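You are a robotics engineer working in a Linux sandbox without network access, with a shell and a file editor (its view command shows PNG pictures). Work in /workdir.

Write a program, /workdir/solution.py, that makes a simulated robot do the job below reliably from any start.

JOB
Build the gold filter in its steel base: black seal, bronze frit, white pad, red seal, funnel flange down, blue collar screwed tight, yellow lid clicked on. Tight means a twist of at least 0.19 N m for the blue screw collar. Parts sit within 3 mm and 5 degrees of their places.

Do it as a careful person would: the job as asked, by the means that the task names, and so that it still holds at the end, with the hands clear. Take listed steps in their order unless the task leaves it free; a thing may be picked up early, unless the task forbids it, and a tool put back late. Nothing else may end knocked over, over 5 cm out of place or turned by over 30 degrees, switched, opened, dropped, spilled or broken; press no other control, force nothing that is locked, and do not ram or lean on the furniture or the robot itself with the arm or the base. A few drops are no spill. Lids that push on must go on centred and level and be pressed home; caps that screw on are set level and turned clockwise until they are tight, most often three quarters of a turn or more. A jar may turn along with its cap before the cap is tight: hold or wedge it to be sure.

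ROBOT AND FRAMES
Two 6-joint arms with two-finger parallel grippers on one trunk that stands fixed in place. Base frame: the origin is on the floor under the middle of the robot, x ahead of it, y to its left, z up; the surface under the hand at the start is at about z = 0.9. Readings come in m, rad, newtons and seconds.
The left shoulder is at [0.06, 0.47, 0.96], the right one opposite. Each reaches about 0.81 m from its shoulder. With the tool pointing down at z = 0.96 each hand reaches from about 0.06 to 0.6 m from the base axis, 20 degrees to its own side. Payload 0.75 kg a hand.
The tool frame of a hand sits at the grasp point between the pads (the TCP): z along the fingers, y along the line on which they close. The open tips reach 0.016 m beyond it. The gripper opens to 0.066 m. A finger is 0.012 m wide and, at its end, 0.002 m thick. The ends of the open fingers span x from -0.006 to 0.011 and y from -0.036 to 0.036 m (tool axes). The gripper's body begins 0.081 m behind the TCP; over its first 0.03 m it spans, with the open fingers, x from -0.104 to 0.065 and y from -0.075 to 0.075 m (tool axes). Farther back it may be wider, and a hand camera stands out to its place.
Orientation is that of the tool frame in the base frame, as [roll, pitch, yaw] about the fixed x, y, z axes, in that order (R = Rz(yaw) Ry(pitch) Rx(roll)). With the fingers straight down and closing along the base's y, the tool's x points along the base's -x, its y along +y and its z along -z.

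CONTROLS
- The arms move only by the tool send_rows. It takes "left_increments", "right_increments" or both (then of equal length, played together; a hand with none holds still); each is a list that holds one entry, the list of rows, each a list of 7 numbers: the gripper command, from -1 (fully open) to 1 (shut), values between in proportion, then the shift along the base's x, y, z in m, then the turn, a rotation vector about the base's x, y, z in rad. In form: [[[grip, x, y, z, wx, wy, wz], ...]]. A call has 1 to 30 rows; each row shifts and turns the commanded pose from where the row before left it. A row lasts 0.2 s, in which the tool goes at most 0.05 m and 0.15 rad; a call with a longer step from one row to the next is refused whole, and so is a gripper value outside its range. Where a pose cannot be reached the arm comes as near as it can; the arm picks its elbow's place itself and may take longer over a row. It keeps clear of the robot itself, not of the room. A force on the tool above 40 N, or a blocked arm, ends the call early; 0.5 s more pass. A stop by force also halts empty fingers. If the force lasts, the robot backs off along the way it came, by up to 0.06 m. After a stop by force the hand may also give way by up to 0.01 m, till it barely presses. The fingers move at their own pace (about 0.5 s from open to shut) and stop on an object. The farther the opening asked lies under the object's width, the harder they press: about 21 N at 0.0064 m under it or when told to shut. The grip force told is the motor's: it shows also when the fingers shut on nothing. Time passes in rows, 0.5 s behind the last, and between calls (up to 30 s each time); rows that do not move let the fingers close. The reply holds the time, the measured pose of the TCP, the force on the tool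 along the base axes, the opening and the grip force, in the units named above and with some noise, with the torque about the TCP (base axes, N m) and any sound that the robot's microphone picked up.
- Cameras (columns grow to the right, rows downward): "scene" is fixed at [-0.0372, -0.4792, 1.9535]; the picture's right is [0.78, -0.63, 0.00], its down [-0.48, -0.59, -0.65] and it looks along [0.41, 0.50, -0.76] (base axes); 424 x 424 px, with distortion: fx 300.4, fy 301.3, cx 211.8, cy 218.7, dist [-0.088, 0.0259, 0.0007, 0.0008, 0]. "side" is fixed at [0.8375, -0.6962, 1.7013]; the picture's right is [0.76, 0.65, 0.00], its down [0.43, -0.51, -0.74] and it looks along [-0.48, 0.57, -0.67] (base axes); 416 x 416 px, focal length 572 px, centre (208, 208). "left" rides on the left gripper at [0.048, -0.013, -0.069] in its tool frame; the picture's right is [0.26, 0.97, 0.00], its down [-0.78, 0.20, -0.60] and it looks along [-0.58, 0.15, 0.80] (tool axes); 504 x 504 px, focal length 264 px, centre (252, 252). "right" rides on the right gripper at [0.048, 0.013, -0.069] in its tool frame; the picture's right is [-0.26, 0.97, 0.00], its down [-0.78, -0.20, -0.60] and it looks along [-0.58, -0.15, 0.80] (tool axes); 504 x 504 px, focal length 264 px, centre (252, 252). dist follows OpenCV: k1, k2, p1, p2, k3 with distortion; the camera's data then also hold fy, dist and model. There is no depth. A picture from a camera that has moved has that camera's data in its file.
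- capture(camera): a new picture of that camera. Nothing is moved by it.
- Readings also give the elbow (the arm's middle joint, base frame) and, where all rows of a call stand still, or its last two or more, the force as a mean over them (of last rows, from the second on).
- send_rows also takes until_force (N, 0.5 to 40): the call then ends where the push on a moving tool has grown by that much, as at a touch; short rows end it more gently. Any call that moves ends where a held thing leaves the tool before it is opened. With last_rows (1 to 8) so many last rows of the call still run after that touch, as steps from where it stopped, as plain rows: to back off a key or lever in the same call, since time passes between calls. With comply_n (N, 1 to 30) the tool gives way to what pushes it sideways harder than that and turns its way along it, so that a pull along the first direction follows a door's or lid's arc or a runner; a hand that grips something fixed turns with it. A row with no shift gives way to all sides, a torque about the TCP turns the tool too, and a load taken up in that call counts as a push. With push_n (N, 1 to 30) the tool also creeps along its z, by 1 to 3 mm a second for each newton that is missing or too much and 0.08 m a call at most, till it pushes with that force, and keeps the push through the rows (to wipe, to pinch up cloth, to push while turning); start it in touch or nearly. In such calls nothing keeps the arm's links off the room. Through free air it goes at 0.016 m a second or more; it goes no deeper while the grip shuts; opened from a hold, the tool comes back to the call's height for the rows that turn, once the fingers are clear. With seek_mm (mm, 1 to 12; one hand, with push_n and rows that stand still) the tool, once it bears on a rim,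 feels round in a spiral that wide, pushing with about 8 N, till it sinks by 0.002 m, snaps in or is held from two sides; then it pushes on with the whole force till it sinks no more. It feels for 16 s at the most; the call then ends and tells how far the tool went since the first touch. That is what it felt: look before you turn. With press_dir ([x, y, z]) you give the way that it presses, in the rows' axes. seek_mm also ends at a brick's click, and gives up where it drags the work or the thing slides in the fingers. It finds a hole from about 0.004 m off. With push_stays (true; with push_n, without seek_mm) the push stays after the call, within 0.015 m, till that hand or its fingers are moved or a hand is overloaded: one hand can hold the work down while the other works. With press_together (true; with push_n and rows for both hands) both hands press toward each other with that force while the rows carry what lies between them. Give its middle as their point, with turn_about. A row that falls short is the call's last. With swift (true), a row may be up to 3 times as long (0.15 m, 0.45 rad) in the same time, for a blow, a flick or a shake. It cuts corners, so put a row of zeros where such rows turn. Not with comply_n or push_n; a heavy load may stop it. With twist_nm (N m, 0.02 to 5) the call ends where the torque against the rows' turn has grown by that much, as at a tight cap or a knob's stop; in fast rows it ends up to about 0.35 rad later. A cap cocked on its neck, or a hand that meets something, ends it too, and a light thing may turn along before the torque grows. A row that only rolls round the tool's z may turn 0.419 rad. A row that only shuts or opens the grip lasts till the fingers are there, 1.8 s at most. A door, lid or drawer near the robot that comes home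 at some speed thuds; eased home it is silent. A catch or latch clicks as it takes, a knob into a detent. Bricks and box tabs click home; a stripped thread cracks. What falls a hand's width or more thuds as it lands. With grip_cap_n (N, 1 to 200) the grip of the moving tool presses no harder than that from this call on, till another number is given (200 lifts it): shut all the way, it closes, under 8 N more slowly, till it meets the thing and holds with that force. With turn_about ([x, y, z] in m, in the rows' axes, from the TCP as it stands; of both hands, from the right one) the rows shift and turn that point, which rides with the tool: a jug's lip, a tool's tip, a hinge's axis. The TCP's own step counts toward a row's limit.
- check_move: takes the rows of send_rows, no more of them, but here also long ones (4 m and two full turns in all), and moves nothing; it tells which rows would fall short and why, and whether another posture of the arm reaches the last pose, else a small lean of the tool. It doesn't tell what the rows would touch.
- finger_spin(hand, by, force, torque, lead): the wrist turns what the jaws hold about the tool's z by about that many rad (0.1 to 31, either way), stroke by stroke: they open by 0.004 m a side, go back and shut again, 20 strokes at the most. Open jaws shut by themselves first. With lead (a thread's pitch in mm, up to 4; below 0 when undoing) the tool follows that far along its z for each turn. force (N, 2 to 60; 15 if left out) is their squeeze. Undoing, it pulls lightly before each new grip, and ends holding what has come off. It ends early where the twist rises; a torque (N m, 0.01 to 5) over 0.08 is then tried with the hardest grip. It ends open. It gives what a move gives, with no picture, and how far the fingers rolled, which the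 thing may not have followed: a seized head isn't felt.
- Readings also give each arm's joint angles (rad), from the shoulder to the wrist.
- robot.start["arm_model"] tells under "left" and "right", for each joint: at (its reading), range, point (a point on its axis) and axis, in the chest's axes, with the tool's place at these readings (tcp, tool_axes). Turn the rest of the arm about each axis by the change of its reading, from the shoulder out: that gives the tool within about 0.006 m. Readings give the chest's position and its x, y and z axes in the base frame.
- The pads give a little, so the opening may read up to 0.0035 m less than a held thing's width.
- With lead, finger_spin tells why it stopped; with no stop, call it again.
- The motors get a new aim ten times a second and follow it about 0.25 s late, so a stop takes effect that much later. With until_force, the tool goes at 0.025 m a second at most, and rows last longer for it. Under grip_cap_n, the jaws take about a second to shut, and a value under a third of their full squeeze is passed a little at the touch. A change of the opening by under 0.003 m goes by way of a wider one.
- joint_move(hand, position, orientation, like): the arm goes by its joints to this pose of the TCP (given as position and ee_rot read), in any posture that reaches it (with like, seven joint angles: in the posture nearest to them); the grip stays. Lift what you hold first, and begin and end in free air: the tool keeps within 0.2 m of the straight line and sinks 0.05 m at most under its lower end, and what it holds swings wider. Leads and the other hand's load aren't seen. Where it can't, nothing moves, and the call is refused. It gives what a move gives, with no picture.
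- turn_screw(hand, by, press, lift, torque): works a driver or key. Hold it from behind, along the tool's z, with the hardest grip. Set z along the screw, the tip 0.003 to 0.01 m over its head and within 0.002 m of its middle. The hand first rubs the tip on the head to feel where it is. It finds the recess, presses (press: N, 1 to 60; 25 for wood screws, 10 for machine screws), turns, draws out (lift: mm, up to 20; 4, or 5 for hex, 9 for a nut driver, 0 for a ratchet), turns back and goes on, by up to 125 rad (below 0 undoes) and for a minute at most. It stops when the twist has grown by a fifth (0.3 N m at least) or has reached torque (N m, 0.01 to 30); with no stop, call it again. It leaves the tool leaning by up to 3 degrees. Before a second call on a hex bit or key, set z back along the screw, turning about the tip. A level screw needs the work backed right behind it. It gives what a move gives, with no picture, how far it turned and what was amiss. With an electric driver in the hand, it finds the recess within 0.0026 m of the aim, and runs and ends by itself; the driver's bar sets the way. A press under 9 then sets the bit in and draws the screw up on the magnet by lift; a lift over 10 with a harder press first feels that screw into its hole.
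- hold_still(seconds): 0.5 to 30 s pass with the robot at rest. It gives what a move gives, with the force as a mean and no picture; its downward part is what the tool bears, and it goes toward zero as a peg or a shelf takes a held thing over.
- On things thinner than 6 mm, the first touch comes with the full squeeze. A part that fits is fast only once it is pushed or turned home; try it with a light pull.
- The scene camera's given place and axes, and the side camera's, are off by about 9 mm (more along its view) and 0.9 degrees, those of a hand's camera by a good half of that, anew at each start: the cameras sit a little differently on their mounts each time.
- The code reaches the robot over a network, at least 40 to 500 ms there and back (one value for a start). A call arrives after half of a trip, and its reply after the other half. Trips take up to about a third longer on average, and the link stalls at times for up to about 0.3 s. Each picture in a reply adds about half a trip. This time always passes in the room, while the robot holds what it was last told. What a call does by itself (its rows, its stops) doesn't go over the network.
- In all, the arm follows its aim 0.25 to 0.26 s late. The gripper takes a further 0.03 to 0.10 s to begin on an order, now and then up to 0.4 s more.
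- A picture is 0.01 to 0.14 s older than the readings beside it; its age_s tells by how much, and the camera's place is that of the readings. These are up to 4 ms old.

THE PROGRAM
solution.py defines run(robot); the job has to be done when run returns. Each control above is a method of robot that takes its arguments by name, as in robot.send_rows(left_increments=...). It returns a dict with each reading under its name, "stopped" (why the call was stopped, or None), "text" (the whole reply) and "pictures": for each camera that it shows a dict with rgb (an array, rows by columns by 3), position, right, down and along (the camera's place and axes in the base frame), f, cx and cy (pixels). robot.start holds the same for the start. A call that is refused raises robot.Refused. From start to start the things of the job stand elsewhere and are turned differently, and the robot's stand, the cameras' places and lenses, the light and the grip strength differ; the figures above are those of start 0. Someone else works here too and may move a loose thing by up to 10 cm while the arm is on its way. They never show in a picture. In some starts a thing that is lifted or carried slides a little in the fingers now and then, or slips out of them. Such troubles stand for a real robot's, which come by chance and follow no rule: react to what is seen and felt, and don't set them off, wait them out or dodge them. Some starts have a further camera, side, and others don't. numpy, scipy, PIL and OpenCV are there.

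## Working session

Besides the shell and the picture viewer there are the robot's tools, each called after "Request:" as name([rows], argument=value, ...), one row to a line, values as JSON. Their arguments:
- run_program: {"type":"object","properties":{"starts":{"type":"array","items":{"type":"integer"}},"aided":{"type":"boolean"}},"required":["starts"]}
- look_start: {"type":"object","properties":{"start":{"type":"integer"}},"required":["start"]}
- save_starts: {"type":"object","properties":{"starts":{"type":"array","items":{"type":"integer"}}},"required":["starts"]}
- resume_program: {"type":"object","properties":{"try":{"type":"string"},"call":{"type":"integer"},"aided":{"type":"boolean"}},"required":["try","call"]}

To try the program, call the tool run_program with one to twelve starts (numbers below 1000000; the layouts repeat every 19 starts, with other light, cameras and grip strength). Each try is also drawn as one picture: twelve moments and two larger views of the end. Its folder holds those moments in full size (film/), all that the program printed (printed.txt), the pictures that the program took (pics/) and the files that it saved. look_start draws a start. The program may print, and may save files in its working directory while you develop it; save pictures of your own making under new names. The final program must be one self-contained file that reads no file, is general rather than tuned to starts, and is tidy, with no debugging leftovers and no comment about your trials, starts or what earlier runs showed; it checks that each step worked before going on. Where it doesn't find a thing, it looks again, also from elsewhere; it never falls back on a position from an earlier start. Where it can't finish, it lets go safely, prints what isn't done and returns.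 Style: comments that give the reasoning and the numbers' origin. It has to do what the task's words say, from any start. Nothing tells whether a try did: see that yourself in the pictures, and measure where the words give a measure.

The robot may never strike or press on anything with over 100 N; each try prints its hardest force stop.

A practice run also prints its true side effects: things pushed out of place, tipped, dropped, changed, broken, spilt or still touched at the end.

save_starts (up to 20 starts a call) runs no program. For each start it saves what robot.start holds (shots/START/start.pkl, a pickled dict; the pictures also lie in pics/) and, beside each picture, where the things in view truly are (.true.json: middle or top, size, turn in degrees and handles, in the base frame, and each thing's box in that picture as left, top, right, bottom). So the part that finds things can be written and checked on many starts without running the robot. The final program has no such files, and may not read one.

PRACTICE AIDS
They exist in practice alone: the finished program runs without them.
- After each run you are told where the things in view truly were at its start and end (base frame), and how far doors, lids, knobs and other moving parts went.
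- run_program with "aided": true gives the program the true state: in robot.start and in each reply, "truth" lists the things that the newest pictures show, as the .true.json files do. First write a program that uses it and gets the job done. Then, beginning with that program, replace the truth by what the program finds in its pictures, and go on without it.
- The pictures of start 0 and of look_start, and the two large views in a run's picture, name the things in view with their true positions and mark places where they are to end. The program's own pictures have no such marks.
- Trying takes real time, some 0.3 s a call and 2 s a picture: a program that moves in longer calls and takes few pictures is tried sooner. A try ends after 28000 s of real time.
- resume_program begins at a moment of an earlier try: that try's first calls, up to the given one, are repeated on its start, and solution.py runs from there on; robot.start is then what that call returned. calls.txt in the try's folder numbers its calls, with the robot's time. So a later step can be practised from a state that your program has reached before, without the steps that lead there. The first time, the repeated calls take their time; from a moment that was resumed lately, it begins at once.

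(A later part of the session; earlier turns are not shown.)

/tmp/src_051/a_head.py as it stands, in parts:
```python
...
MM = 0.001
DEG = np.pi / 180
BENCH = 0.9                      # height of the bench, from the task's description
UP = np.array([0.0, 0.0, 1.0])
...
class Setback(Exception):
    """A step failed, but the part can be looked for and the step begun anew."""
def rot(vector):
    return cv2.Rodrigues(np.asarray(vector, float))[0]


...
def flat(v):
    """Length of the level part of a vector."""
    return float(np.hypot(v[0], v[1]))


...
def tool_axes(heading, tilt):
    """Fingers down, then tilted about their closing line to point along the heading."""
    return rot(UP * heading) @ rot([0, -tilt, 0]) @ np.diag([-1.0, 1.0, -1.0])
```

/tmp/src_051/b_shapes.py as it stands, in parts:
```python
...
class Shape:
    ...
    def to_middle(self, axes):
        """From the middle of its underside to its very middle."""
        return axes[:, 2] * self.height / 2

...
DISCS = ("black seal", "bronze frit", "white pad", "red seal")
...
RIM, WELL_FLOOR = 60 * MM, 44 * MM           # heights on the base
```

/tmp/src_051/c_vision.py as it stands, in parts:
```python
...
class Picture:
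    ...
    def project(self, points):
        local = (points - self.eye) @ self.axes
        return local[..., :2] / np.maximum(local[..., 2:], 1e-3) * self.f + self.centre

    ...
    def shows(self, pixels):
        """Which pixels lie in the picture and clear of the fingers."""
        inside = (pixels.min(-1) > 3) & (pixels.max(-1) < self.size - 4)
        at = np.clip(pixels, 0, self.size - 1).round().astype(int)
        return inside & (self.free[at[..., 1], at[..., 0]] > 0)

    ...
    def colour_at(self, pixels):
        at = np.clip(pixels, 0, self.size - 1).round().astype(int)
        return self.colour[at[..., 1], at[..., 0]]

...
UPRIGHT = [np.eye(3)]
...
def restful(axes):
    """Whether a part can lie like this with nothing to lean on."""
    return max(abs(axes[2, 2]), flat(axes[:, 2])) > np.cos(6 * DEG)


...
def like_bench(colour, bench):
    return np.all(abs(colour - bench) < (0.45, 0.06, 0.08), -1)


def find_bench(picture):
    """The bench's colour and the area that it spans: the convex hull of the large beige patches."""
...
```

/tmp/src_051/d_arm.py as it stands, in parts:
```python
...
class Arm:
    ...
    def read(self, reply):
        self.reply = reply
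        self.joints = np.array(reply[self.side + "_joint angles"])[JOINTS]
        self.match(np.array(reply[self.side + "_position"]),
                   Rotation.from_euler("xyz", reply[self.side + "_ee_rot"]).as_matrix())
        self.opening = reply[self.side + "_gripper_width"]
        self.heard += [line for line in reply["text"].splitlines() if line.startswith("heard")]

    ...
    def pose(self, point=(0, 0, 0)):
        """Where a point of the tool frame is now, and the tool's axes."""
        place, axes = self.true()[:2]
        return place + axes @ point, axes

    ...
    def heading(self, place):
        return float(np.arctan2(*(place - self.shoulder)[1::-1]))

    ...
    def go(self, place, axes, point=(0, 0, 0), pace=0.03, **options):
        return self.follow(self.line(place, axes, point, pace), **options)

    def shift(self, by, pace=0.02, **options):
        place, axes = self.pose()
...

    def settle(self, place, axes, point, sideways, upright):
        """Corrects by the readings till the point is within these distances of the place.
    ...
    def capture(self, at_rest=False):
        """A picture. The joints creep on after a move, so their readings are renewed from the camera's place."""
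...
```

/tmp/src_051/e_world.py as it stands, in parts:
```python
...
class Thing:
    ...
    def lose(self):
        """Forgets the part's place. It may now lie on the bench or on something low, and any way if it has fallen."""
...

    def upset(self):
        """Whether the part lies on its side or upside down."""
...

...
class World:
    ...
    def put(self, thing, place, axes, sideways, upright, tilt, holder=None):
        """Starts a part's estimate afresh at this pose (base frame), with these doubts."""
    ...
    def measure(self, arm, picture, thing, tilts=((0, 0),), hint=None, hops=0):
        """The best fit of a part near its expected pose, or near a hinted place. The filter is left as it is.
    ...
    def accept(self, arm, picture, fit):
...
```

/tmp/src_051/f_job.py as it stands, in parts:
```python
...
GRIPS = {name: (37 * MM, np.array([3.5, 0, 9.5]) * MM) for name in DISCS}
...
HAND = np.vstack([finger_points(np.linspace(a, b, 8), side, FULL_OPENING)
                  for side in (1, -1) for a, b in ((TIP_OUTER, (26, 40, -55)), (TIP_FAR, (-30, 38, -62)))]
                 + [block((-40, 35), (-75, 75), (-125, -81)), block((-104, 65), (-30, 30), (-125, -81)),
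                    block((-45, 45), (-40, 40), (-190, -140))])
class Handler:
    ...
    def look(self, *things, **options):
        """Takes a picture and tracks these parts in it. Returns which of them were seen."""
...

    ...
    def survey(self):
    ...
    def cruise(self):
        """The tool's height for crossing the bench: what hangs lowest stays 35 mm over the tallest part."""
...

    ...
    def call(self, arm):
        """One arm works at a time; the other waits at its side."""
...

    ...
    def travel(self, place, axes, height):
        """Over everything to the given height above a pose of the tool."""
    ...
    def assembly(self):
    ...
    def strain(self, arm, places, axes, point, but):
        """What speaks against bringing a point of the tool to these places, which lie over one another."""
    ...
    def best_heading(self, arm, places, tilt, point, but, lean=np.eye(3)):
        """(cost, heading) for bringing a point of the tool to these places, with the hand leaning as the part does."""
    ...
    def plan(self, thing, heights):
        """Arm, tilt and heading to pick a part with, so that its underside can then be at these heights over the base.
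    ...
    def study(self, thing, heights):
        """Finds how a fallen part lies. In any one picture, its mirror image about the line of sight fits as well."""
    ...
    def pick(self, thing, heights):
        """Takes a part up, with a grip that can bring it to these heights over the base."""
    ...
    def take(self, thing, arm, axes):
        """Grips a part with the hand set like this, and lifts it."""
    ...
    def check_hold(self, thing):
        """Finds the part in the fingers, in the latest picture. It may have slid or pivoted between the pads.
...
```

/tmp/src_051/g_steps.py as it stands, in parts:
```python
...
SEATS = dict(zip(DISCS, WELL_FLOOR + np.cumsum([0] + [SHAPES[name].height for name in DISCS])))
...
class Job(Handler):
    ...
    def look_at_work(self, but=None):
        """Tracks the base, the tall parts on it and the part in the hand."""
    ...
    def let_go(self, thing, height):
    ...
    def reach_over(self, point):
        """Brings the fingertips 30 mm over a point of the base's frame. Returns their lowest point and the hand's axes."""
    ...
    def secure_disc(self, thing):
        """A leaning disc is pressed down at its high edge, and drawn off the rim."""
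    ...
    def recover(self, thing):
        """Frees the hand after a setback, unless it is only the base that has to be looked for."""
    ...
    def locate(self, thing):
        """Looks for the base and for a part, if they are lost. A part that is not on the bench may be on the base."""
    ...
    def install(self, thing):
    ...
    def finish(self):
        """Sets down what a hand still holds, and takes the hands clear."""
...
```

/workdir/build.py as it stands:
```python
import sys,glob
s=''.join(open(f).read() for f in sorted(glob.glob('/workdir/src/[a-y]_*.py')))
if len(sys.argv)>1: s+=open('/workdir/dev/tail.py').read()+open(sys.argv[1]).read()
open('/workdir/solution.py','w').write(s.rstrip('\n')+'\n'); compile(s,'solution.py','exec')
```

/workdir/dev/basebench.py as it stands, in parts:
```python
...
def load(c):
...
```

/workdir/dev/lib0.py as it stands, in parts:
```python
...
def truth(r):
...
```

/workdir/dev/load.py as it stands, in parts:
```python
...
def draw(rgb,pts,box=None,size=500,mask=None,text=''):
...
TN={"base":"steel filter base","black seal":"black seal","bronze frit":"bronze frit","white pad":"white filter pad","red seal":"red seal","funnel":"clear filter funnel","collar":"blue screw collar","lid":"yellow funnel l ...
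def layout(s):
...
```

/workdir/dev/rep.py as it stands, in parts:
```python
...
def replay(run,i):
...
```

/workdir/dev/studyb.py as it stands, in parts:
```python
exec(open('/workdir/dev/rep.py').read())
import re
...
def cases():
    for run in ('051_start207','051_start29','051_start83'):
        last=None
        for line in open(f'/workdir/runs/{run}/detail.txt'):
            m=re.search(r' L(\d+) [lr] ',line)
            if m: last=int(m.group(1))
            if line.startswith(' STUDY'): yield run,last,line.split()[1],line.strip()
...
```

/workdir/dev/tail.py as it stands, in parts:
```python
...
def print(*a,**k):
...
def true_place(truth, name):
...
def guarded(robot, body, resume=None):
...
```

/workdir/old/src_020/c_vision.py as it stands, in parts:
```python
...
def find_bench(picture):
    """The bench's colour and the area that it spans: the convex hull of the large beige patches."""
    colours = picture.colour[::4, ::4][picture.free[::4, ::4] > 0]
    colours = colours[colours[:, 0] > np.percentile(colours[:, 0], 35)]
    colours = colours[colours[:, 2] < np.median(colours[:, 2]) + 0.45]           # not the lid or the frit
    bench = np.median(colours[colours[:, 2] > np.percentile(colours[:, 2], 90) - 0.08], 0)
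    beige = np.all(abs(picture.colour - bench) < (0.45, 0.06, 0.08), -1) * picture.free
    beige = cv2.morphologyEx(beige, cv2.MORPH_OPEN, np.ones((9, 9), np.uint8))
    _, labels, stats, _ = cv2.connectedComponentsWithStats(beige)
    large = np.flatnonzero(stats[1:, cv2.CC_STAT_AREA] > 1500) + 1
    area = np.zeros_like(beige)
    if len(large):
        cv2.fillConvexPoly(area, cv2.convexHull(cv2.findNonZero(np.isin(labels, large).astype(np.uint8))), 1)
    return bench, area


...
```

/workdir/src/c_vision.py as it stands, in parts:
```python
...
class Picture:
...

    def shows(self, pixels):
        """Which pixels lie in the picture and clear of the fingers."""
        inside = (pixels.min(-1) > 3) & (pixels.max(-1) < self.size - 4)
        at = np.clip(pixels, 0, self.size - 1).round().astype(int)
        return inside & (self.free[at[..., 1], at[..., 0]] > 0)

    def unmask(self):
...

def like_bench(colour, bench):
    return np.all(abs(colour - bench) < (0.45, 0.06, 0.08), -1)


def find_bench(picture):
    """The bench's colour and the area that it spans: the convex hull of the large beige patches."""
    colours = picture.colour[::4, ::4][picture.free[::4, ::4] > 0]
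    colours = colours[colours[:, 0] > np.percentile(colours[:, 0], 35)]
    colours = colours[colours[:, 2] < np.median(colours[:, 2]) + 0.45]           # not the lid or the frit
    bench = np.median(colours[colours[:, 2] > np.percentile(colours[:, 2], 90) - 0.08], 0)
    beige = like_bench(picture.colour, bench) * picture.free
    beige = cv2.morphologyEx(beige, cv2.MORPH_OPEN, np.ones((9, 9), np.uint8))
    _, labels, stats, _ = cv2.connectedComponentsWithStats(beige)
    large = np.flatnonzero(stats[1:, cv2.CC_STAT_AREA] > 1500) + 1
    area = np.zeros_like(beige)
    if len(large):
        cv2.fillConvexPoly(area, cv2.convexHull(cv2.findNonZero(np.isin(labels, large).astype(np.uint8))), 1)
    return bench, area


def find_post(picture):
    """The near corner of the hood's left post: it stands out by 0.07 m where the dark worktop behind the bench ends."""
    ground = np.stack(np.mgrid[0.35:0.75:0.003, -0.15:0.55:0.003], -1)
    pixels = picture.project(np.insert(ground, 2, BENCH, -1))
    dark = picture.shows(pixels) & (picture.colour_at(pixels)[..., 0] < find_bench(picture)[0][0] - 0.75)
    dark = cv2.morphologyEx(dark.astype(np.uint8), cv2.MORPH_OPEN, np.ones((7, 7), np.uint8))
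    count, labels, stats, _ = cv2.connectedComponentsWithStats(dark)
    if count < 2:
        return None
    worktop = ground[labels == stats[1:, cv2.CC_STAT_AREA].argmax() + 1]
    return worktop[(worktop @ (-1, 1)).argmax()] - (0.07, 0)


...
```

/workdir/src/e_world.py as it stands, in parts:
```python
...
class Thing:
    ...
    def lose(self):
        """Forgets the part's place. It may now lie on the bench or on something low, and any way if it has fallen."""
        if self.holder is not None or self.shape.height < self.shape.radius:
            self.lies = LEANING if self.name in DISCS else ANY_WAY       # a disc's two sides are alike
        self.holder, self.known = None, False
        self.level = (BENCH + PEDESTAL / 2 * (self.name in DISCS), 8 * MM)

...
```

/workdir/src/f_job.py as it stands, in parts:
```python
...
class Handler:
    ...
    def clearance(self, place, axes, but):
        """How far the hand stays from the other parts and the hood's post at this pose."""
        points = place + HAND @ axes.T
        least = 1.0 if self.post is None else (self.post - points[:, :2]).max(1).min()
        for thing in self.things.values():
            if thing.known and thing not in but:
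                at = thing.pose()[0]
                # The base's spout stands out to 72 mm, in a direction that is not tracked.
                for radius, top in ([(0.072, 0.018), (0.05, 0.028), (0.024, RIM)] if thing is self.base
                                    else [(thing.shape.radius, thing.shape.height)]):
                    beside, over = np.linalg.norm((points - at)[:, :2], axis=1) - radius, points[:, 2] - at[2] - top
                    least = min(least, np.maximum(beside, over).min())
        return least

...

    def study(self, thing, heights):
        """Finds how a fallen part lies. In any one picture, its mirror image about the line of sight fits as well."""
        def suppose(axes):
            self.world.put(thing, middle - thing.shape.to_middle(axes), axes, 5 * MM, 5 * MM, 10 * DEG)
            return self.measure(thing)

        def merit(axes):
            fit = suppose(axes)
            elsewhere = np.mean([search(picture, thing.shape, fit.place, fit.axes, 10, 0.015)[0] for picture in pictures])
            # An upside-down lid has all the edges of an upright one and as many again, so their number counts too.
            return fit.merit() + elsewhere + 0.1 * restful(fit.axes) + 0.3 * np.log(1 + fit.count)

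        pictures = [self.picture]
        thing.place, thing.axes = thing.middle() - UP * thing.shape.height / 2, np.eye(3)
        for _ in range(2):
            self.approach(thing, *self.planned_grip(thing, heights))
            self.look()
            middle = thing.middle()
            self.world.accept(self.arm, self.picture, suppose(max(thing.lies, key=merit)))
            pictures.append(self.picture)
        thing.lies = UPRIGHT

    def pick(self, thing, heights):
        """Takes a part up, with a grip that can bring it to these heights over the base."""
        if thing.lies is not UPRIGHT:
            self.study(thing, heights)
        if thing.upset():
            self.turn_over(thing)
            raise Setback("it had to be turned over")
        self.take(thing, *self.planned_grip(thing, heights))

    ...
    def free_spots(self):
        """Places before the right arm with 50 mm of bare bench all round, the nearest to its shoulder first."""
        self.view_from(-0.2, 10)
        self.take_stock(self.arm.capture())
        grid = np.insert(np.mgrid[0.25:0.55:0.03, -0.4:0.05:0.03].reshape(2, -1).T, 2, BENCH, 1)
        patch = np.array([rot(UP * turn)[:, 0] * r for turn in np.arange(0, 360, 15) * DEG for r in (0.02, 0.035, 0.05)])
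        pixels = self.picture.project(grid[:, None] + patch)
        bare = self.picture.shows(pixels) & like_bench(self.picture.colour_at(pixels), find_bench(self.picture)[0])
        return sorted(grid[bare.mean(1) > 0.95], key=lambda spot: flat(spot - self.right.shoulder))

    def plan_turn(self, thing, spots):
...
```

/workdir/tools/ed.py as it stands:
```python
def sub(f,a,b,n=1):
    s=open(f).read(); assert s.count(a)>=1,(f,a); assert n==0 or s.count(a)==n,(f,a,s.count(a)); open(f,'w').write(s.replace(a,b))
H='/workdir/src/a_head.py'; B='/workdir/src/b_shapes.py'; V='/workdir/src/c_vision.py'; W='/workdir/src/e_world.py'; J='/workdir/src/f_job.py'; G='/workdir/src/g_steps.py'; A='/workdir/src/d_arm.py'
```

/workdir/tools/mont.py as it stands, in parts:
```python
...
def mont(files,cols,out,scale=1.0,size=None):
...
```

View /workdir/view/a.png

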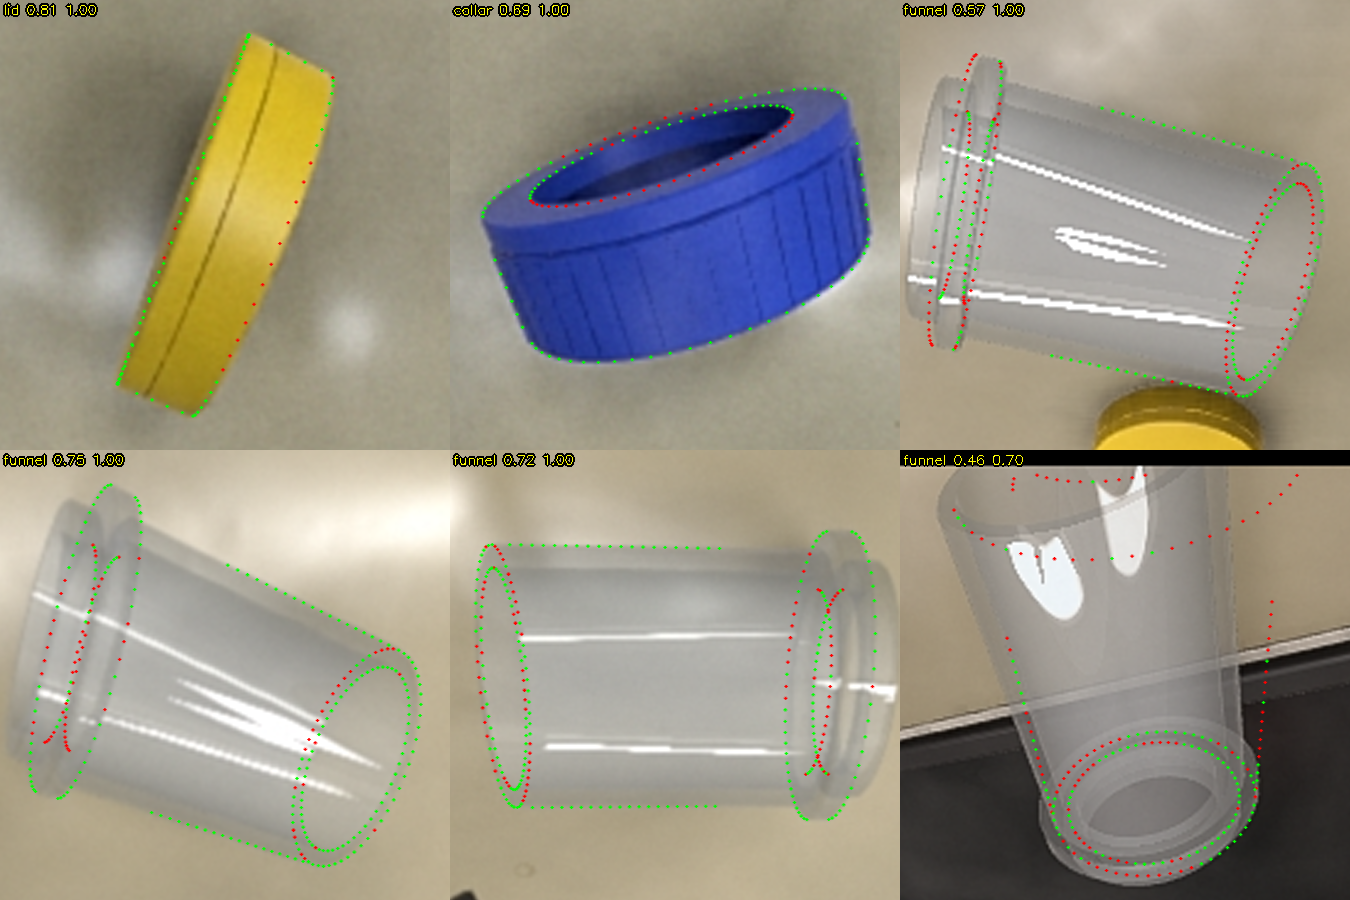

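```bash
cd /workdir; for r in 051_start83 051_start29 051_start207; do grep -n "TURN" -B12 runs/$r/detail.txt | grep -o "L[0-9]* " | uniq | head -3 | tr '\n' ' '; echo; done; cat > /tmp/t.py <<'E'
exec(open('/workdir/dev/rep.py').read())
ims=[]
for run,i in (('051_start83',12),('051_start29',13),('051_start207',42)):
    job,arm,p,l=replay(run,i)
    grid = np.insert(np.mgrid[0.25:0.55:0.03, -0.4:0.05:0.03].reshape(2, -1).T, 2, BENCH, 1)
    bench,area=find_bench(p)
    g=np.hypot(*[np.linalg.norm(s*np.float32([1,2,2]),axis=-1) for s in p.slope])
    plain=(g<0.04)*area*p.free
    plain=cv2.erode(plain.astype(np.uint8),np.ones((3,3),np.uint8))
    patch = np.array([rot(UP * turn)[:, 0] * r for turn in np.arange(0, 360, 15) * DEG for r in (0.02, 0.035, 0.05)])
    px=p.project(grid[:,None]+patch); at=np.clip(px,0,503).round().astype(int)
    ok=(p.shows(px)&(plain[at[...,1],at[...,0]]>0)).mean(1)>0.97
    ims.append(draw(cv2.imdecode(l['jpg'],1),[p.project(grid[~ok]),p.project(grid[ok])],box=(252,252,504),size=504))
    ims.append(cv2.cvtColor((np.clip(g/0.08,0,1)*255).astype(np.uint8),cv2.COLOR_GRAY2BGR))
mont(ims[::2]+ims[1::2],3,'/workdir/view/a.png')
E
python /tmp/t.py
```

```text
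L12  L20  L21  
L12  L13  L18  
L42  L51  L60  
```

View /workdir/view/a.png

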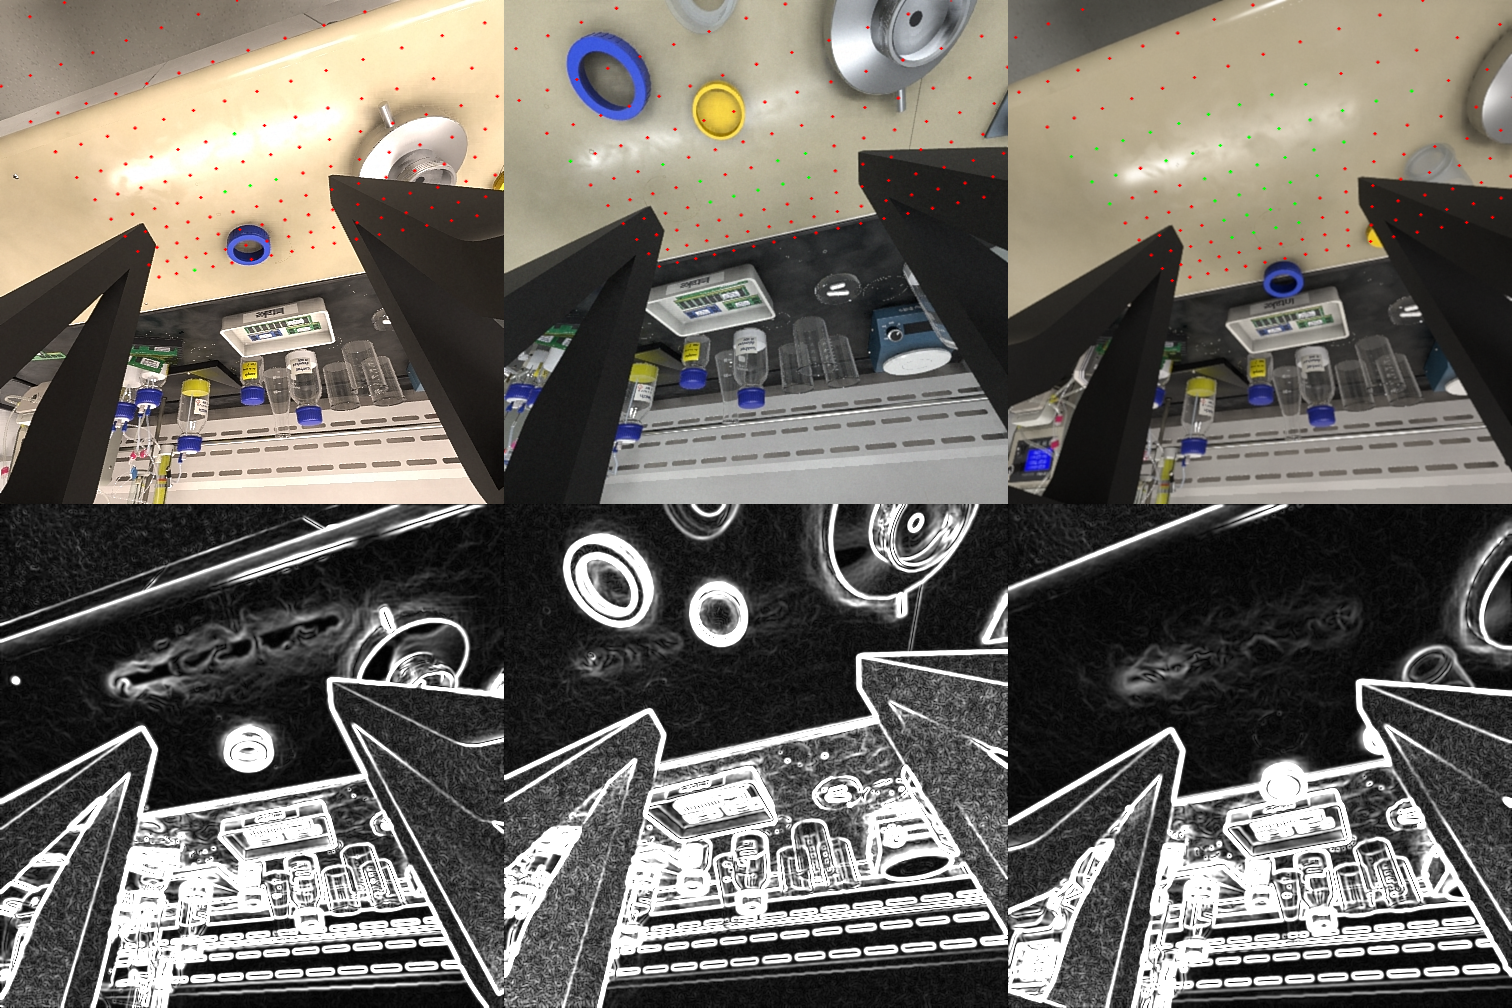

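```bash
cd /workdir; cat > /tmp/p.py <<'E'
exec(open('/workdir/tools/ed.py').read())
s=open(J).read()
a=s.index('    def study(self'); b=s.index('    def pick(self')
s=s[:a]+'''    def study(self, thing, heights):
        """Finds how a fallen part lies, from two sides: in one picture, its mirror image about the line of sight fits too."""
        def suppose(axes, picture, hops):
            self.world.put(thing, middle - thing.shape.to_middle(axes), axes, 5 * MM, 5 * MM, 10 * DEG)
            return self.world.measure(arm, picture, thing, hops=hops)

        def merit(axes, hops=0):
            # An upside-down lid has all the edges of an upright one and as many again, so their number counts too.
            return sum(fit.merit() + 0.05 * restful(fit.axes) + 0.2 * np.log(1 + fit.count)
                       for fit in (suppose(axes, picture, hops) for picture in pictures))

        middle, arm, pictures = thing.middle(), self.plan(thing, heights)[0], []
        self.call(arm)
        for swerve in (40 * DEG, -40 * DEG):
            axes = tool_axes(arm.heading(middle) + swerve, 20 * DEG)
            self.travel(middle - axes[:, 2] * 0.1, axes, self.cruise())
            self.look()
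            pictures.append(self.picture)
        likeliest = sorted(thing.lies, key=merit)[-6:]
        fit = suppose(max(likeliest, key=lambda axes: merit(axes, 12)), self.picture, 12)
        if fit.merit() < 0.5:
            thing.lose()
            raise Setback("it is not where it was")
        self.world.accept(arm, self.picture, fit)
        thing.lies = UPRIGHT

'''+s[b:]
open(J,'w').write(s)
sub(J,'''        """Places before the right arm with 50 mm of bare bench all round, the nearest to its shoulder first."""''',
'''        """Places before the right arm with 50 mm of bare bench all round: the middle of its reach first."""''')
sub(J,'''        pixels = self.picture.project(grid[:, None] + patch)
        bare = self.picture.shows(pixels) & like_bench(self.picture.colour_at(pixels), find_bench(self.picture)[0])
        return sorted(grid[bare.mean(1) > 0.95], key=lambda spot: flat(spot - self.right.shoulder))
''','''        bare = self.picture.within(bare_bench(self.picture), self.picture.project(grid[:, None] + patch))
        return sorted(grid[bare.mean(1) > 0.97], key=lambda spot: abs(flat(spot - self.right.shoulder) - 0.42))
''')
sub(V,'''    def shows(self, pixels):
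        """Which pixels lie in the picture and clear of the fingers."""
        inside = (pixels.min(-1) > 3) & (pixels.max(-1) < self.size - 4)
        at = np.clip(pixels, 0, self.size - 1).round().astype(int)
        return inside & (self.free[at[..., 1], at[..., 0]] > 0)
''','''    def within(self, mask, pixels):
        inside = (pixels.min(-1) > 3) & (pixels.max(-1) < self.size - 4)
        at = np.clip(pixels, 0, self.size - 1).round().astype(int)
        return inside & (mask[at[..., 1], at[..., 0]] > 0)

    def shows(self, pixels):
        """Which pixels lie in the picture and clear of the fingers."""
        return self.within(self.free, pixels)
''')
sub(V,'''def like_bench(colour, bench):
    return np.all(abs(colour - bench) < (0.45, 0.06, 0.08), -1)


''','')
sub(V,'''    beige = like_bench(picture.colour, bench) * picture.free
''','''    beige = np.all(abs(picture.colour - bench) < (0.45, 0.06, 0.08), -1) * picture.free
''')
sub(V,'''def find_post(picture):''','''def bare_bench(picture):
    """The part of the bench that has no edges on it. Glare changes its colour too, but by under 0.08 to a pixel."""
    edges = np.hypot(*(np.linalg.norm(slope, axis=-1) for slope in picture.slope)) > 0.08
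    return find_bench(picture)[1] * picture.free * (1 - cv2.dilate(edges.astype(np.uint8), np.ones((5, 5), np.uint8)))


def find_post(picture):''')
sub(W,'''        if self.holder is not None or self.shape.height < self.shape.radius:''','''        if self.holder is not None or self.shape.height < self.shape.radius or self.upset():''')
sub(J,'''        """How far the hand stays from the other parts and the hood's post at this pose."""
        points = place + HAND @ axes.T
        least = 1.0 if self.post is None else (self.post - points[:, :2]).max(1).min()
''','''        """How far the hand stays from the other parts, the hood's post and the glassware 0.15 m behind that."""
        points = place + HAND @ axes.T
        least = 1.0
        if self.post is not None:
            least = min((self.post - points[:, :2]).max(1).min(), self.post[0] + 0.15 - points[:, 0].max())
''')
E
python /tmp/p.py; cat > /tmp/t.py <<'E'
exec(open('/workdir/dev/rep.py').read())
ims=[]
for run,i in (('051_start83',12),('051_start29',13),('051_start207',42)):
    job,arm,p,l=replay(run,i)
    grid = np.insert(np.mgrid[0.25:0.55:0.03, -0.4:0.05:0.03].reshape(2, -1).T, 2, BENCH, 1)
    patch = np.array([rot(UP * turn)[:, 0] * r for turn in np.arange(0, 360, 15) * DEG for r in (0.02, 0.035, 0.05)])
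    m=bare_bench(p); ok=p.within(m,p.project(grid[:,None]+patch)).mean(1)>0.97
    line=p.project(np.array([[job.post[0]+d,y,BENCH] for d in (0,0.15) for y in np.arange(-0.5,0.3,0.01)]))
    ims.append(draw(cv2.imdecode(l['jpg'],1),[p.project(grid[~ok]),p.project(grid[ok]),line],box=(252,252,504),size=504,mask=m,text=str(job.post)))
mont(ims,3,'/workdir/view/a.png')
E
python /tmp/t.py; grep -n "up against" -B8 runs/051_start29/detail.txt | cut -c1-200 | head -20
```

```text
258-  [50] L15 r lid         view 1.00 sup 0.89 surp 1.3 [-0.8  0.5 -0.3] [ 0.3 -0.3]  TRUE [0.36, -0.23, 0.906] yaw -42.0 tilt 180
259-   [51] send_rows r 5  p [0.3678, -0.2367, 0.9448] F [-0.6, -0.6, 1.0] Mz -0.05 w 0.0657
260-   [52] send_rows r 4  p [0.367, -0.2372, 0.9229] F [1.3, -2.1, 14.7] Mz 0.29 w 0.0651
261-  [53] L16 r lid         view 0.98 sup 0.78 surp 1.4 [ 0.1 -0.2  0.2] [-0.1  0.3]  TRUE [0.36, -0.23, 0.906] yaw -42.0 tilt 180
262-   [54] send_rows r 5  p [0.3674, -0.2368, 0.9229] F [-0.6, -4.9, 15.9] Mz 0.33 w 0.0655
263-  [55] L17 r lid         view 1.00 sup 0.73 surp 1.9 [-0.1  0.2  0.1] [-0.2  0.3]  TRUE [0.36, -0.23, 0.906] yaw -42.0 tilt 180
264-  [55] L17 r lid         view 1.00 sup 0.81 surp 0.2 [-0.1  0.2  0.1] [-0.1  0.2]  TRUE [0.36, -0.23, 0.906] yaw -42.0 tilt 180
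265-   [56] send_rows r 5  p [0.3678, -0.2366, 0.9228] F [1.0, -5.8, 17.4] Mz 0.44 w 0.0659
266:  lid the hand is up against something call 56
```

View /workdir/view/a.png

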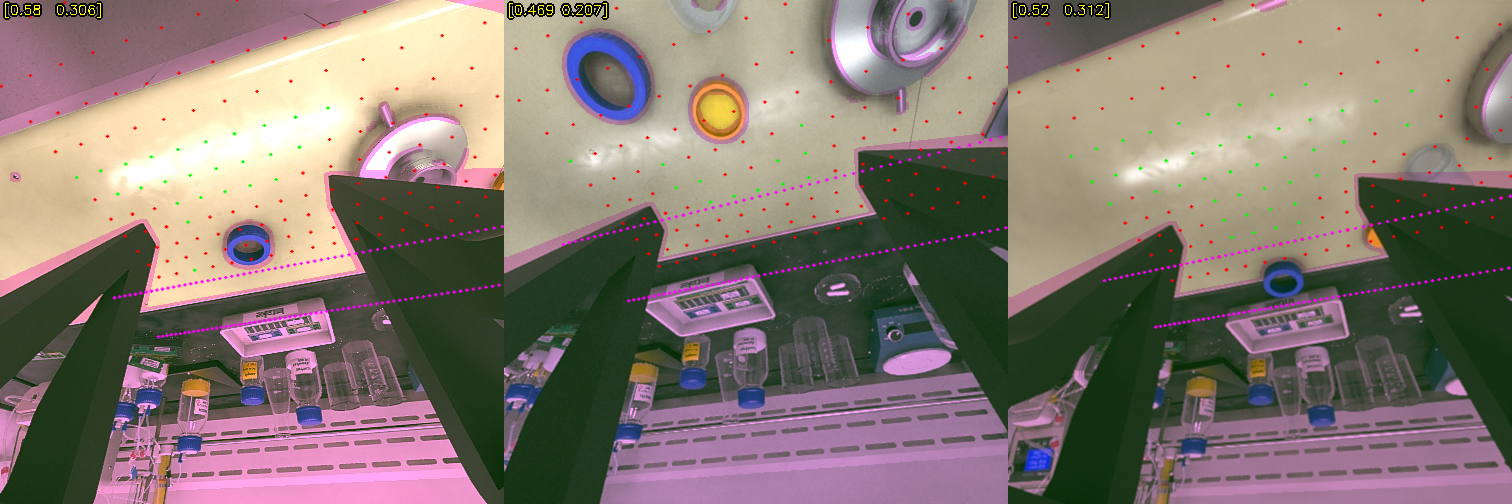

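```bash
cd /workdir; cat > /tmp/p.py <<'E'
exec(open('/workdir/tools/ed.py').read())
sub(J,"glassware 0.15 m behind that","glassware 0.2 m behind that")
sub(J,"self.post[0] + 0.15","self.post[0] + 0.2")
E
python /tmp/p.py; cat > dev/top.py <<'E'
def run(robot):
    "staged: discs are stood on edge in the well, then secured"
    def body(job, px):
        job.survey()
        def tr(t):
            px.capture(camera='scene'); tt = px.truth.get(TN[t.name]); b = true_place(px.truth, 'base')
            return tt and b is not None and (((np.array(tt['centre']) - b + UP * 0.03) * 1000).round(0), tt['tilt'])
        tp = job.topple
        def topple(): tp(); print(' TOPPLED', tr(job.cur))
        job.topple = topple
        for n in DISCS:
            t = job.cur = job.things[n]; point = GRIPS[n][1]
            try:
                job.locate(t); at = t.middle(); goal = job.base.pose((0, 0, SEATS[n] + 0.0185 + 0.007))[0]; best = (np.inf,)
                for arm in job.arms:
                    for f in (50, 40, 30):
                        c1, h1 = job.best_heading(arm, [at, at + UP * 0.03], f * DEG, point, [t])
                        for sw in range(-150, 181, 30):
                            h2 = arm.heading(goal) + sw * DEG
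                            c2 = job.strain(arm, [goal, goal + UP * 0.04], tool_axes(h2, (f - 90) * DEG), point, job.assembly() + [t]) + abs(sw) / 200
                            if c1 + c2 < best[0]: best = (c1 + c2, arm, f * DEG, h1, h2)
                if best[0] > 3: print('no staging', n); job.install(t); continue
                _, arm, f, h1, h2 = best; job.tilt = f
                job.take(t, arm, tool_axes(h1, f))
                job.travel(goal + UP * 0.04, tool_axes(h2, 0), 0); job.look_at_work()
                axes = tool_axes(h2, f - 90 * DEG); mid = t.place + t.shape.to_middle(t.axes)
                arm.go(goal + UP * 0.04, axes, mid)
                for up in (0.02, 0):
                    job.look(job.base, in_view=0.12); job.check_hold(t); mid = t.place + t.shape.to_middle(t.axes)
                    goal = job.base.pose((0, 0, SEATS[n] + 0.0185 + 0.007))[0]
                    arm.settle(goal + UP * up, axes, mid, 0.7 * MM, 1.5 * MM)
                job.let_go(t, SEATS[n]); arm.shift(UP * 0.04); job.tilt = 10 * DEG
                print('DROP', n, tr(t)); job.reach_over(UP * RIM)
            except (Setback, Trouble) as e: print('staging', n, e); job.recover(t); job.install(t); continue
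            try: job.secure_disc(t)
            except Setback as e: print(' ', e); job.install(t)
            print('END', n, tr(t))
        job.finish()
    guarded(robot, body)
E
python build.py dev/top.py; python - <<'E'
exec(open('/workdir/dev/load.py').read())
for s in range(19): L=layout(s); print(s, L['base'][:2].round(2), end=' | ')
E
```

```text
0 [ 0.48 -0.17] | 1 [0.31 0.04] | 2 [ 0.38 -0.11] | 3 [ 0.35 -0.02] | 4 [ 0.49 -0.09] | 5 [ 0.31 -0.2 ] | 6 [0.41 0.02] | 7 [ 0.45 -0.06] | 8 [ 0.37 -0.03] | 9 [0.49 0.  ] | 10 [ 0.33 -0.08] | 11 [ 0.42 -0.02] | 12 [ 0.34 -0.08] | 13 [ 0.46 -0.09] | 14 [ 0.38 -0.11] | 15 [ 0.38 -0.07] | 16 [ 0.48 -0.04] | 17 [0.38 0.02] | 18 [0.31 0.04] | 
```

Request:
run_program(starts=[5,29,12], aided=true)

```text
start 5: the program ran to its end; ended at 551 s after 377 calls; force stops 0; side effects: none; picture: runs/052_start5/film.png
truly, at the start (base frame, m): steel filter base middle [0.315, -0.187, 0.93], turned -15.0 degrees; black seal middle [0.364, -0.017, 0.916], turned -92.0 degrees; bronze frit middle [0.436, -0.02, 0.917], turned -92.0 degrees; white filter pad middle [0.366, 0.055, 0.916], turned -92.0 degrees; red seal middle [0.438, 0.052, 0.916], turned -92.0 degrees; clear filter funnel middle [0.339, -0.356, 0.93], turned 140.0 degrees; blue screw collar middle [0.466, -0.164, 0.91], turned -68.0 degrees; yellow funnel lid middle [0.471, -0.274, 0.906], turned -20.0 degrees; disc rest middle [0.401, 0.017, 0.907], turned -92.0 degrees; hood light switch middle [0.459, 0.2, 1.3], turned to 14.0 degrees (shut -14.0, open 14.0); waste bottle cap middle [0.665, -0.035, 1.064], turned -90.0 degrees; memory module middle [0.612, -0.395, 0.905], turned -85.0 degrees; waste bottle middle [0.665,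 -0.035, 0.986], turned -90.0 degrees; wash bottle middle [0.676, 0.075, 1.005], turned -30.0 degrees; intake tray middle [0.645, -0.4, 0.916], turned -86.0 degrees; memory module middle [0.646, -0.402, 0.905], turned -87.0 degrees
truly, at the end (base frame, m): steel filter base middle [0.315, -0.187, 0.93], turned -15.0 degrees; black seal middle [0.312, -0.197, 0.945], turned -53.0 degrees; bronze frit middle [0.312, -0.197, 0.949], turned -63.0 degrees; white filter pad middle [0.359, -0.174, 0.918], turned -67.0 degrees; red seal middle [0.438, 0.052, 0.916], turned -92.0 degrees; clear filter funnel middle [0.339, -0.356, 0.93], turned 140.0 degrees; blue screw collar middle [0.466, -0.164, 0.91], turned -68.0 degrees; yellow funnel lid middle [0.471, -0.274, 0.906], turned -20.0 degrees; disc rest middle [0.401, 0.017, 0.907], turned -92.0 degrees; short stir bar middle [0.674, -0.185, 0.908], turned -82.0 degrees; waste bottle middle [0.665, -0.035, 0.986], turned -90.0 degrees; glass dish middle [0.685, -0.185, 0.907], turned -90.0 degrees; memory module middle [0.612, -0.395, 0.905], turned -85.0 degrees; waste bottle cap middle [0.665, -0.035, 1.064], turned -90.0 degrees; long stir bar middle [0.696, -0.185, 0.908], turned -102.0 degrees; intake tray middle [0.645, -0.4, 0.916], turned -86.0 degrees
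truly, parts that move: hood light switch turns from -14 (shut) to 14 (open) degrees: 14 at the start, 14 to 14 on the way, 14 at the end; left waste cupboard door turns from 0 (shut) to 108 (open) degrees: 0 at the start, 0 to 0 on the way, 0 at the end
TRUE', array([47., 24., 17.]), 109)
white pad: the left arm does not reach [ 0.316 -0.215  0.961]; trying again
WELL white pad L76 None None ('TRUE', array([47., 24., 17.]), 109)
WELL white pad L77 None None ('TRUE', array([47., 24., 17.]), 109)
white pad: the left arm does not reach [ 0.316 -0.213  0.964]; trying again
WELL white pad L79 None None ('TRUE', array([47., 24., 17.]), 109)
WELL white pad L80 None None ('TRUE', array([47., 24., 17.]), 109)
white pad: the left arm does not reach [ 0.316 -0.213  0.966]; trying again
WELL white pad L82 None None ('TRUE', array([47., 24., 17.]), 109)
WELL white pad L83 None None ('TRUE', array([47., 24., 17.]), 109)
white pad: the left arm does not reach [ 0.318 -0.213  0.966]; trying again
WELL white pad L85 None None ('TRUE', array([47., 24., 17.]), 109)
WELL white pad L86 None None ('TRUE', array([47., 24., 17.]), 109)
white pad: the left arm does not reach [ 0.317 -0.214  0.964]; trying again
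WELL white pad L88 None None ('TRUE', array([47., 24., 17.]), 109)
WELL white pad L89 None None ('TRUE', array([47., 24., 17.]), 109)
white pad: the left arm does not reach [ 0.317 -0.213  0.963]; trying again
WELL white pad L91 None None ('TRUE', array([47., 24., 17.]), 109)
WELL white pad L92 None None ('TRUE', array([47., 24., 17.]), 109)
white pad: the left arm does not reach [ 0.316 -0.212  0.961]; trying again
WELL white pad L94 None None ('TRUE', array([47., 24., 17.]), 109)
WELL white pad L95 None None ('TRUE', array([47., 24., 17.]), 109)
white pad: the left arm does not reach [ 0.316 -0.212  0.962]; trying again
WELL white pad L97 None None ('TRUE', array([47., 24., 17.]), 109)
WELL white pad L98 None None ('TRUE', array([47., 24., 17.]), 109)
white pad: the left arm does not reach [ 0.316 -0.213  0.963]; trying again
 "solution.py", line 1669, in secure_disc
    raise Setback("it is not in the well")
<run_path>.Setback: it is not in the well

During handling of the above exception, another exception occurred:

Traceback (most recent call last):
  File "solution.py", line 2025, in guarded
    try: body(job, px)
         ~~~~^^^^^^^^^
  File "solution.py", line 2067, in body
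    except Setback as e: print(' ', e); job.install(t)
                                        ~~~~~~~~~~~^^^
  File "solution.py", line 1997, in g
    r = fn(*a, **k)
  File "solution.py", line 1882, in install
    raise Trouble(f"the {thing.name} could not be put in place")
<run_path>.Trouble: the white pad could not be put in place

cpu 25

start 29: the program ran to its end; ended at 397 s after 250 calls; force stops 0; side effects: none; picture: runs/052_start29/film.png
truly, at the start (base frame, m): steel filter base middle [0.341, -0.081, 0.93], turned -80.0 degrees; black seal middle [0.365, 0.062, 0.916], turned -97.0 degrees; bronze frit middle [0.436, 0.053, 0.917], turned -97.0 degrees; white filter pad middle [0.374, 0.134, 0.916], turned -97.0 degrees; red seal middle [0.446, 0.124, 0.916], turned -97.0 degrees; clear filter funnel middle [0.281, -0.21, 0.93], turned -19.0 degrees; blue screw collar middle [0.312, -0.305, 0.91], turned 135.0 degrees; yellow funnel lid middle [0.41, -0.193, 0.906], turned -63.0 degrees; disc rest middle [0.405, 0.093, 0.907], turned -97.0 degrees; hood light switch middle [0.459, 0.25, 1.3], turned to 14.0 degrees (shut -14.0, open 14.0); waste bottle cap middle [0.665, 0.015, 1.064], turned -90.0 degrees; memory module middle [0.612, -0.345, 0.905], turned -85.0 degrees; waste bottle middle [0.665, 0.015, 0.986], turned -90.0 degrees; wash bottle middle [0.676, 0.125, 1.005], turned -30.0 degrees; intake tray middle [0.645, -0.35, 0.916], turned -86.0 degrees; memory module middle [0.646, -0.352, 0.905], turned -87.0 degrees
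truly, at the end (base frame, m): steel filter base middle [0.341, -0.081, 0.93], turned -80.0 degrees; black seal middle [0.349, -0.098, 0.947], turned 49.0 degrees; bronze frit middle [0.436, 0.053, 0.917], turned -98.0 degrees; white filter pad middle [0.374, 0.133, 0.916], turned -98.0 degrees; red seal middle [0.446, 0.124, 0.916], turned -98.0 degrees; clear filter funnel middle [0.281, -0.21, 0.93], turned -19.0 degrees; blue screw collar middle [0.312, -0.305, 0.91], turned 135.0 degrees; yellow funnel lid middle [0.41, -0.193, 0.906], turned -63.0 degrees; disc rest middle [0.405, 0.093, 0.907], turned -98.0 degrees; waste bottle middle [0.665, 0.015, 0.986], turned -90.0 degrees; waste bottle cap middle [0.665, 0.015, 1.064], turned -90.0 degrees; short stir bar middle [0.674, -0.135, 0.908], turned -82.0 degrees; glass dish middle [0.685, -0.135, 0.907], turned -90.0 degrees; long stir bar middle [0.696, -0.135, 0.908], turned -102.0 degrees; wash bottle middle [0.676, 0.125, 1.005], turned -30.0 degrees; memory module middle [0.612, -0.345, 0.905], turned -85.0 degrees
truly, parts that move: hood light switch turns from -14 (shut) to 14 (open) degrees: 14 at the start, 14 to 14 on the way, 14 at the end; left waste cupboard door turns from 0 (shut) to 108 (open) degrees: 0 at the start, 0 to 0 on the way, 0 at the end
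arm does not reach [ 0.332 -0.1    0.962]; trying again
WELL black seal L44 None None ('TRUE', array([ 19., -15.,  45.]), 90)
WELL black seal L45 None None ('TRUE', array([ 19., -15.,  45.]), 90)
black seal: the left arm does not reach [ 0.333 -0.099  0.968]; trying again
WELL black seal L47 None None ('TRUE', array([ 19., -15.,  45.]), 90)
WELL black seal L48 None None ('TRUE', array([ 19., -15.,  45.]), 90)
black seal: the left arm does not reach [ 0.331 -0.1    0.968]; trying again
WELL black seal L50 None None ('TRUE', array([ 19., -15.,  45.]), 90)
WELL black seal L51 None None ('TRUE', array([ 19., -15.,  45.]), 90)
black seal: the left arm does not reach [ 0.332 -0.099  0.969]; trying again
WELL black seal L53 None None ('TRUE', array([ 19., -15.,  45.]), 90)
WELL black seal L54 None None ('TRUE', array([ 19., -15.,  45.]), 90)
black seal: the left arm does not reach [ 0.33  -0.1    0.963]; trying again
WELL black seal L56 None None ('TRUE', array([ 19., -15.,  45.]), 90)
WELL black seal L57 None None ('TRUE', array([ 19., -15.,  45.]), 90)
black seal: the left arm does not reach [ 0.332 -0.1    0.966]; trying again
WELL black seal L59 None None ('TRUE', array([ 19., -15.,  45.]), 90)
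WELL black seal L60 None None ('TRUE', array([ 19., -15.,  45.]), 90)
black seal: the left arm does not reach [ 0.332 -0.101  0.968]; trying again
WELL black seal L62 None None ('TRUE', array([ 19., -15.,  45.]), 90)
WELL black seal L63 None None ('TRUE', array([ 19., -15.,  45.]), 90)
black seal: the left arm does not reach [ 0.332 -0.099  0.972]; trying again
WELL black seal L65 None None ('TRUE', array([ 19., -15.,  45.]), 90)
WELL black seal L66 None None ('TRUE', array([ 19., -15.,  45.]), 90)
black seal: the left arm does not reach [ 0.331 -0.099  0.965]; trying again
"solution.py", line 1669, in secure_disc
    raise Setback("it is not in the well")
<run_path>.Setback: it is not in the well

During handling of the above exception, another exception occurred:

Traceback (most recent call last):
  File "solution.py", line 2025, in guarded
    try: body(job, px)
         ~~~~^^^^^^^^^
  File "solution.py", line 2067, in body
    except Setback as e: print(' ', e); job.install(t)
                                        ~~~~~~~~~~~^^^
  File "solution.py", line 1997, in g
    r = fn(*a, **k)
  File "solution.py", line 1882, in install
    raise Trouble(f"the {thing.name} could not be put in place")
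<run_path>.Trouble: the black seal could not be put in place

cpu 21

start 12: the program ran to its end; ended at 136 s after 86 calls; force stops 0; side effects: none; picture: runs/052_start12/film.png
truly, at the start (base frame, m): steel filter base middle [0.346, -0.078, 0.93], turned -89.0 degrees; black seal middle [0.286, 0.114, 0.916], turned -121.0 degrees; bronze frit middle [0.347, 0.077, 0.917], turned -121.0 degrees; white filter pad middle [0.324, 0.176, 0.916], turned -121.0 degrees; red seal middle [0.385, 0.138, 0.916], turned -121.0 degrees; clear filter funnel middle [0.467, 0.078, 0.93], turned 81.0 degrees; blue screw collar middle [0.423, -0.202, 0.91], turned 124.0 degrees; yellow funnel lid middle [0.478, -0.109, 0.906], turned -3.0 degrees; disc rest middle [0.336, 0.126, 0.907], turned -121.0 degrees; waste bottle cap middle [0.665, 0.065, 1.064], turned -90.0 degrees; waste bottle middle [0.665, 0.065, 0.986], turned -90.0 degrees; memory module middle [0.612, -0.295, 0.905], turned -85.0 degrees
truly, at the end (base frame, m): steel filter base middle [0.346, -0.078, 0.93], turned -89.0 degrees; black seal middle [0.288, 0.112, 0.916], turned -124.0 degrees; bronze frit middle [0.345, 0.08, 0.917], turned -123.0 degrees; white filter pad middle [0.323, 0.179, 0.916], turned -122.0 degrees; red seal middle [0.383, 0.141, 0.916], turned -123.0 degrees; clear filter funnel middle [0.467, 0.078, 0.93], turned 81.0 degrees; blue screw collar middle [0.423, -0.202, 0.91], turned 124.0 degrees; yellow funnel lid middle [0.478, -0.109, 0.906], turned -3.0 degrees; disc rest middle [0.333, 0.13, 0.907], turned -123.0 degrees; hood light switch middle [0.459, 0.3, 1.3], turned to 14.0 degrees (shut -14.0, open 14.0); waste bottle middle [0.665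, 0.065, 0.986], turned -90.0 degrees; waste bottle cap middle [0.665, 0.065, 1.064], turned -90.0 degrees; wash bottle middle [0.676, 0.174, 1.005], turned -30.0 degrees
truly, parts that move: left waste cupboard door turns from 0 (shut) to 108 (open) degrees: 0 at the start, 0 to 0 on the way, 0 at the end; hood light switch turns from -14 (shut) to 14 (open) degrees: 14 at the start, 14 to 14 on the way, 14 at the end
staging black seal the hand is up against something
black seal: the left arm cannot get above [0.297 0.147 1.009]; trying again
black seal: the left arm cannot get above [0.297 0.147 1.009]; trying again
black seal: the left arm cannot get above [0.297 0.147 1.009]; trying again
black seal: the left arm cannot get above [0.297 0.147 1.009]; trying again
black seal: the left arm cannot get above [0.297 0.147 1.009]; trying again
black seal: the left arm cannot get above [0.297 0.147 1.009]; trying again
black seal: the left arm cannot get above [0.297 0.147 1.009]; trying again
black seal: the left arm cannot get above [0.297 0.147 1.009]; trying again
black seal: the left arm cannot get above [0.297 0.147 1.009]; trying again
black seal: the left arm cannot get above [0.297 0.147 1.009]; trying again
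black seal: the left arm cannot get above [0.297 0.147 1.009]; trying again
black seal: the left arm cannot get above [0.297 0.147 1.009]; trying again
>.Setback: the hand is up against something

During handling of the above exception, another exception occurred:

Traceback (most recent call last):
  File "solution.py", line 2025, in guarded
    try: body(job, px)
         ~~~~^^^^^^^^^
  File "solution.py", line 2065, in body
    except (Setback, Trouble) as e: print('staging', n, e); job.recover(t); job.install(t); continue
                                                                            ~~~~~~~~~~~^^^
  File "solution.py", line 1997, in g
    r = fn(*a, **k)
  File "solution.py", line 1882, in install
    raise Trouble(f"the {thing.name} could not be put in place")
<run_path>.Trouble: the black seal could not be put in place

cpu 15
```

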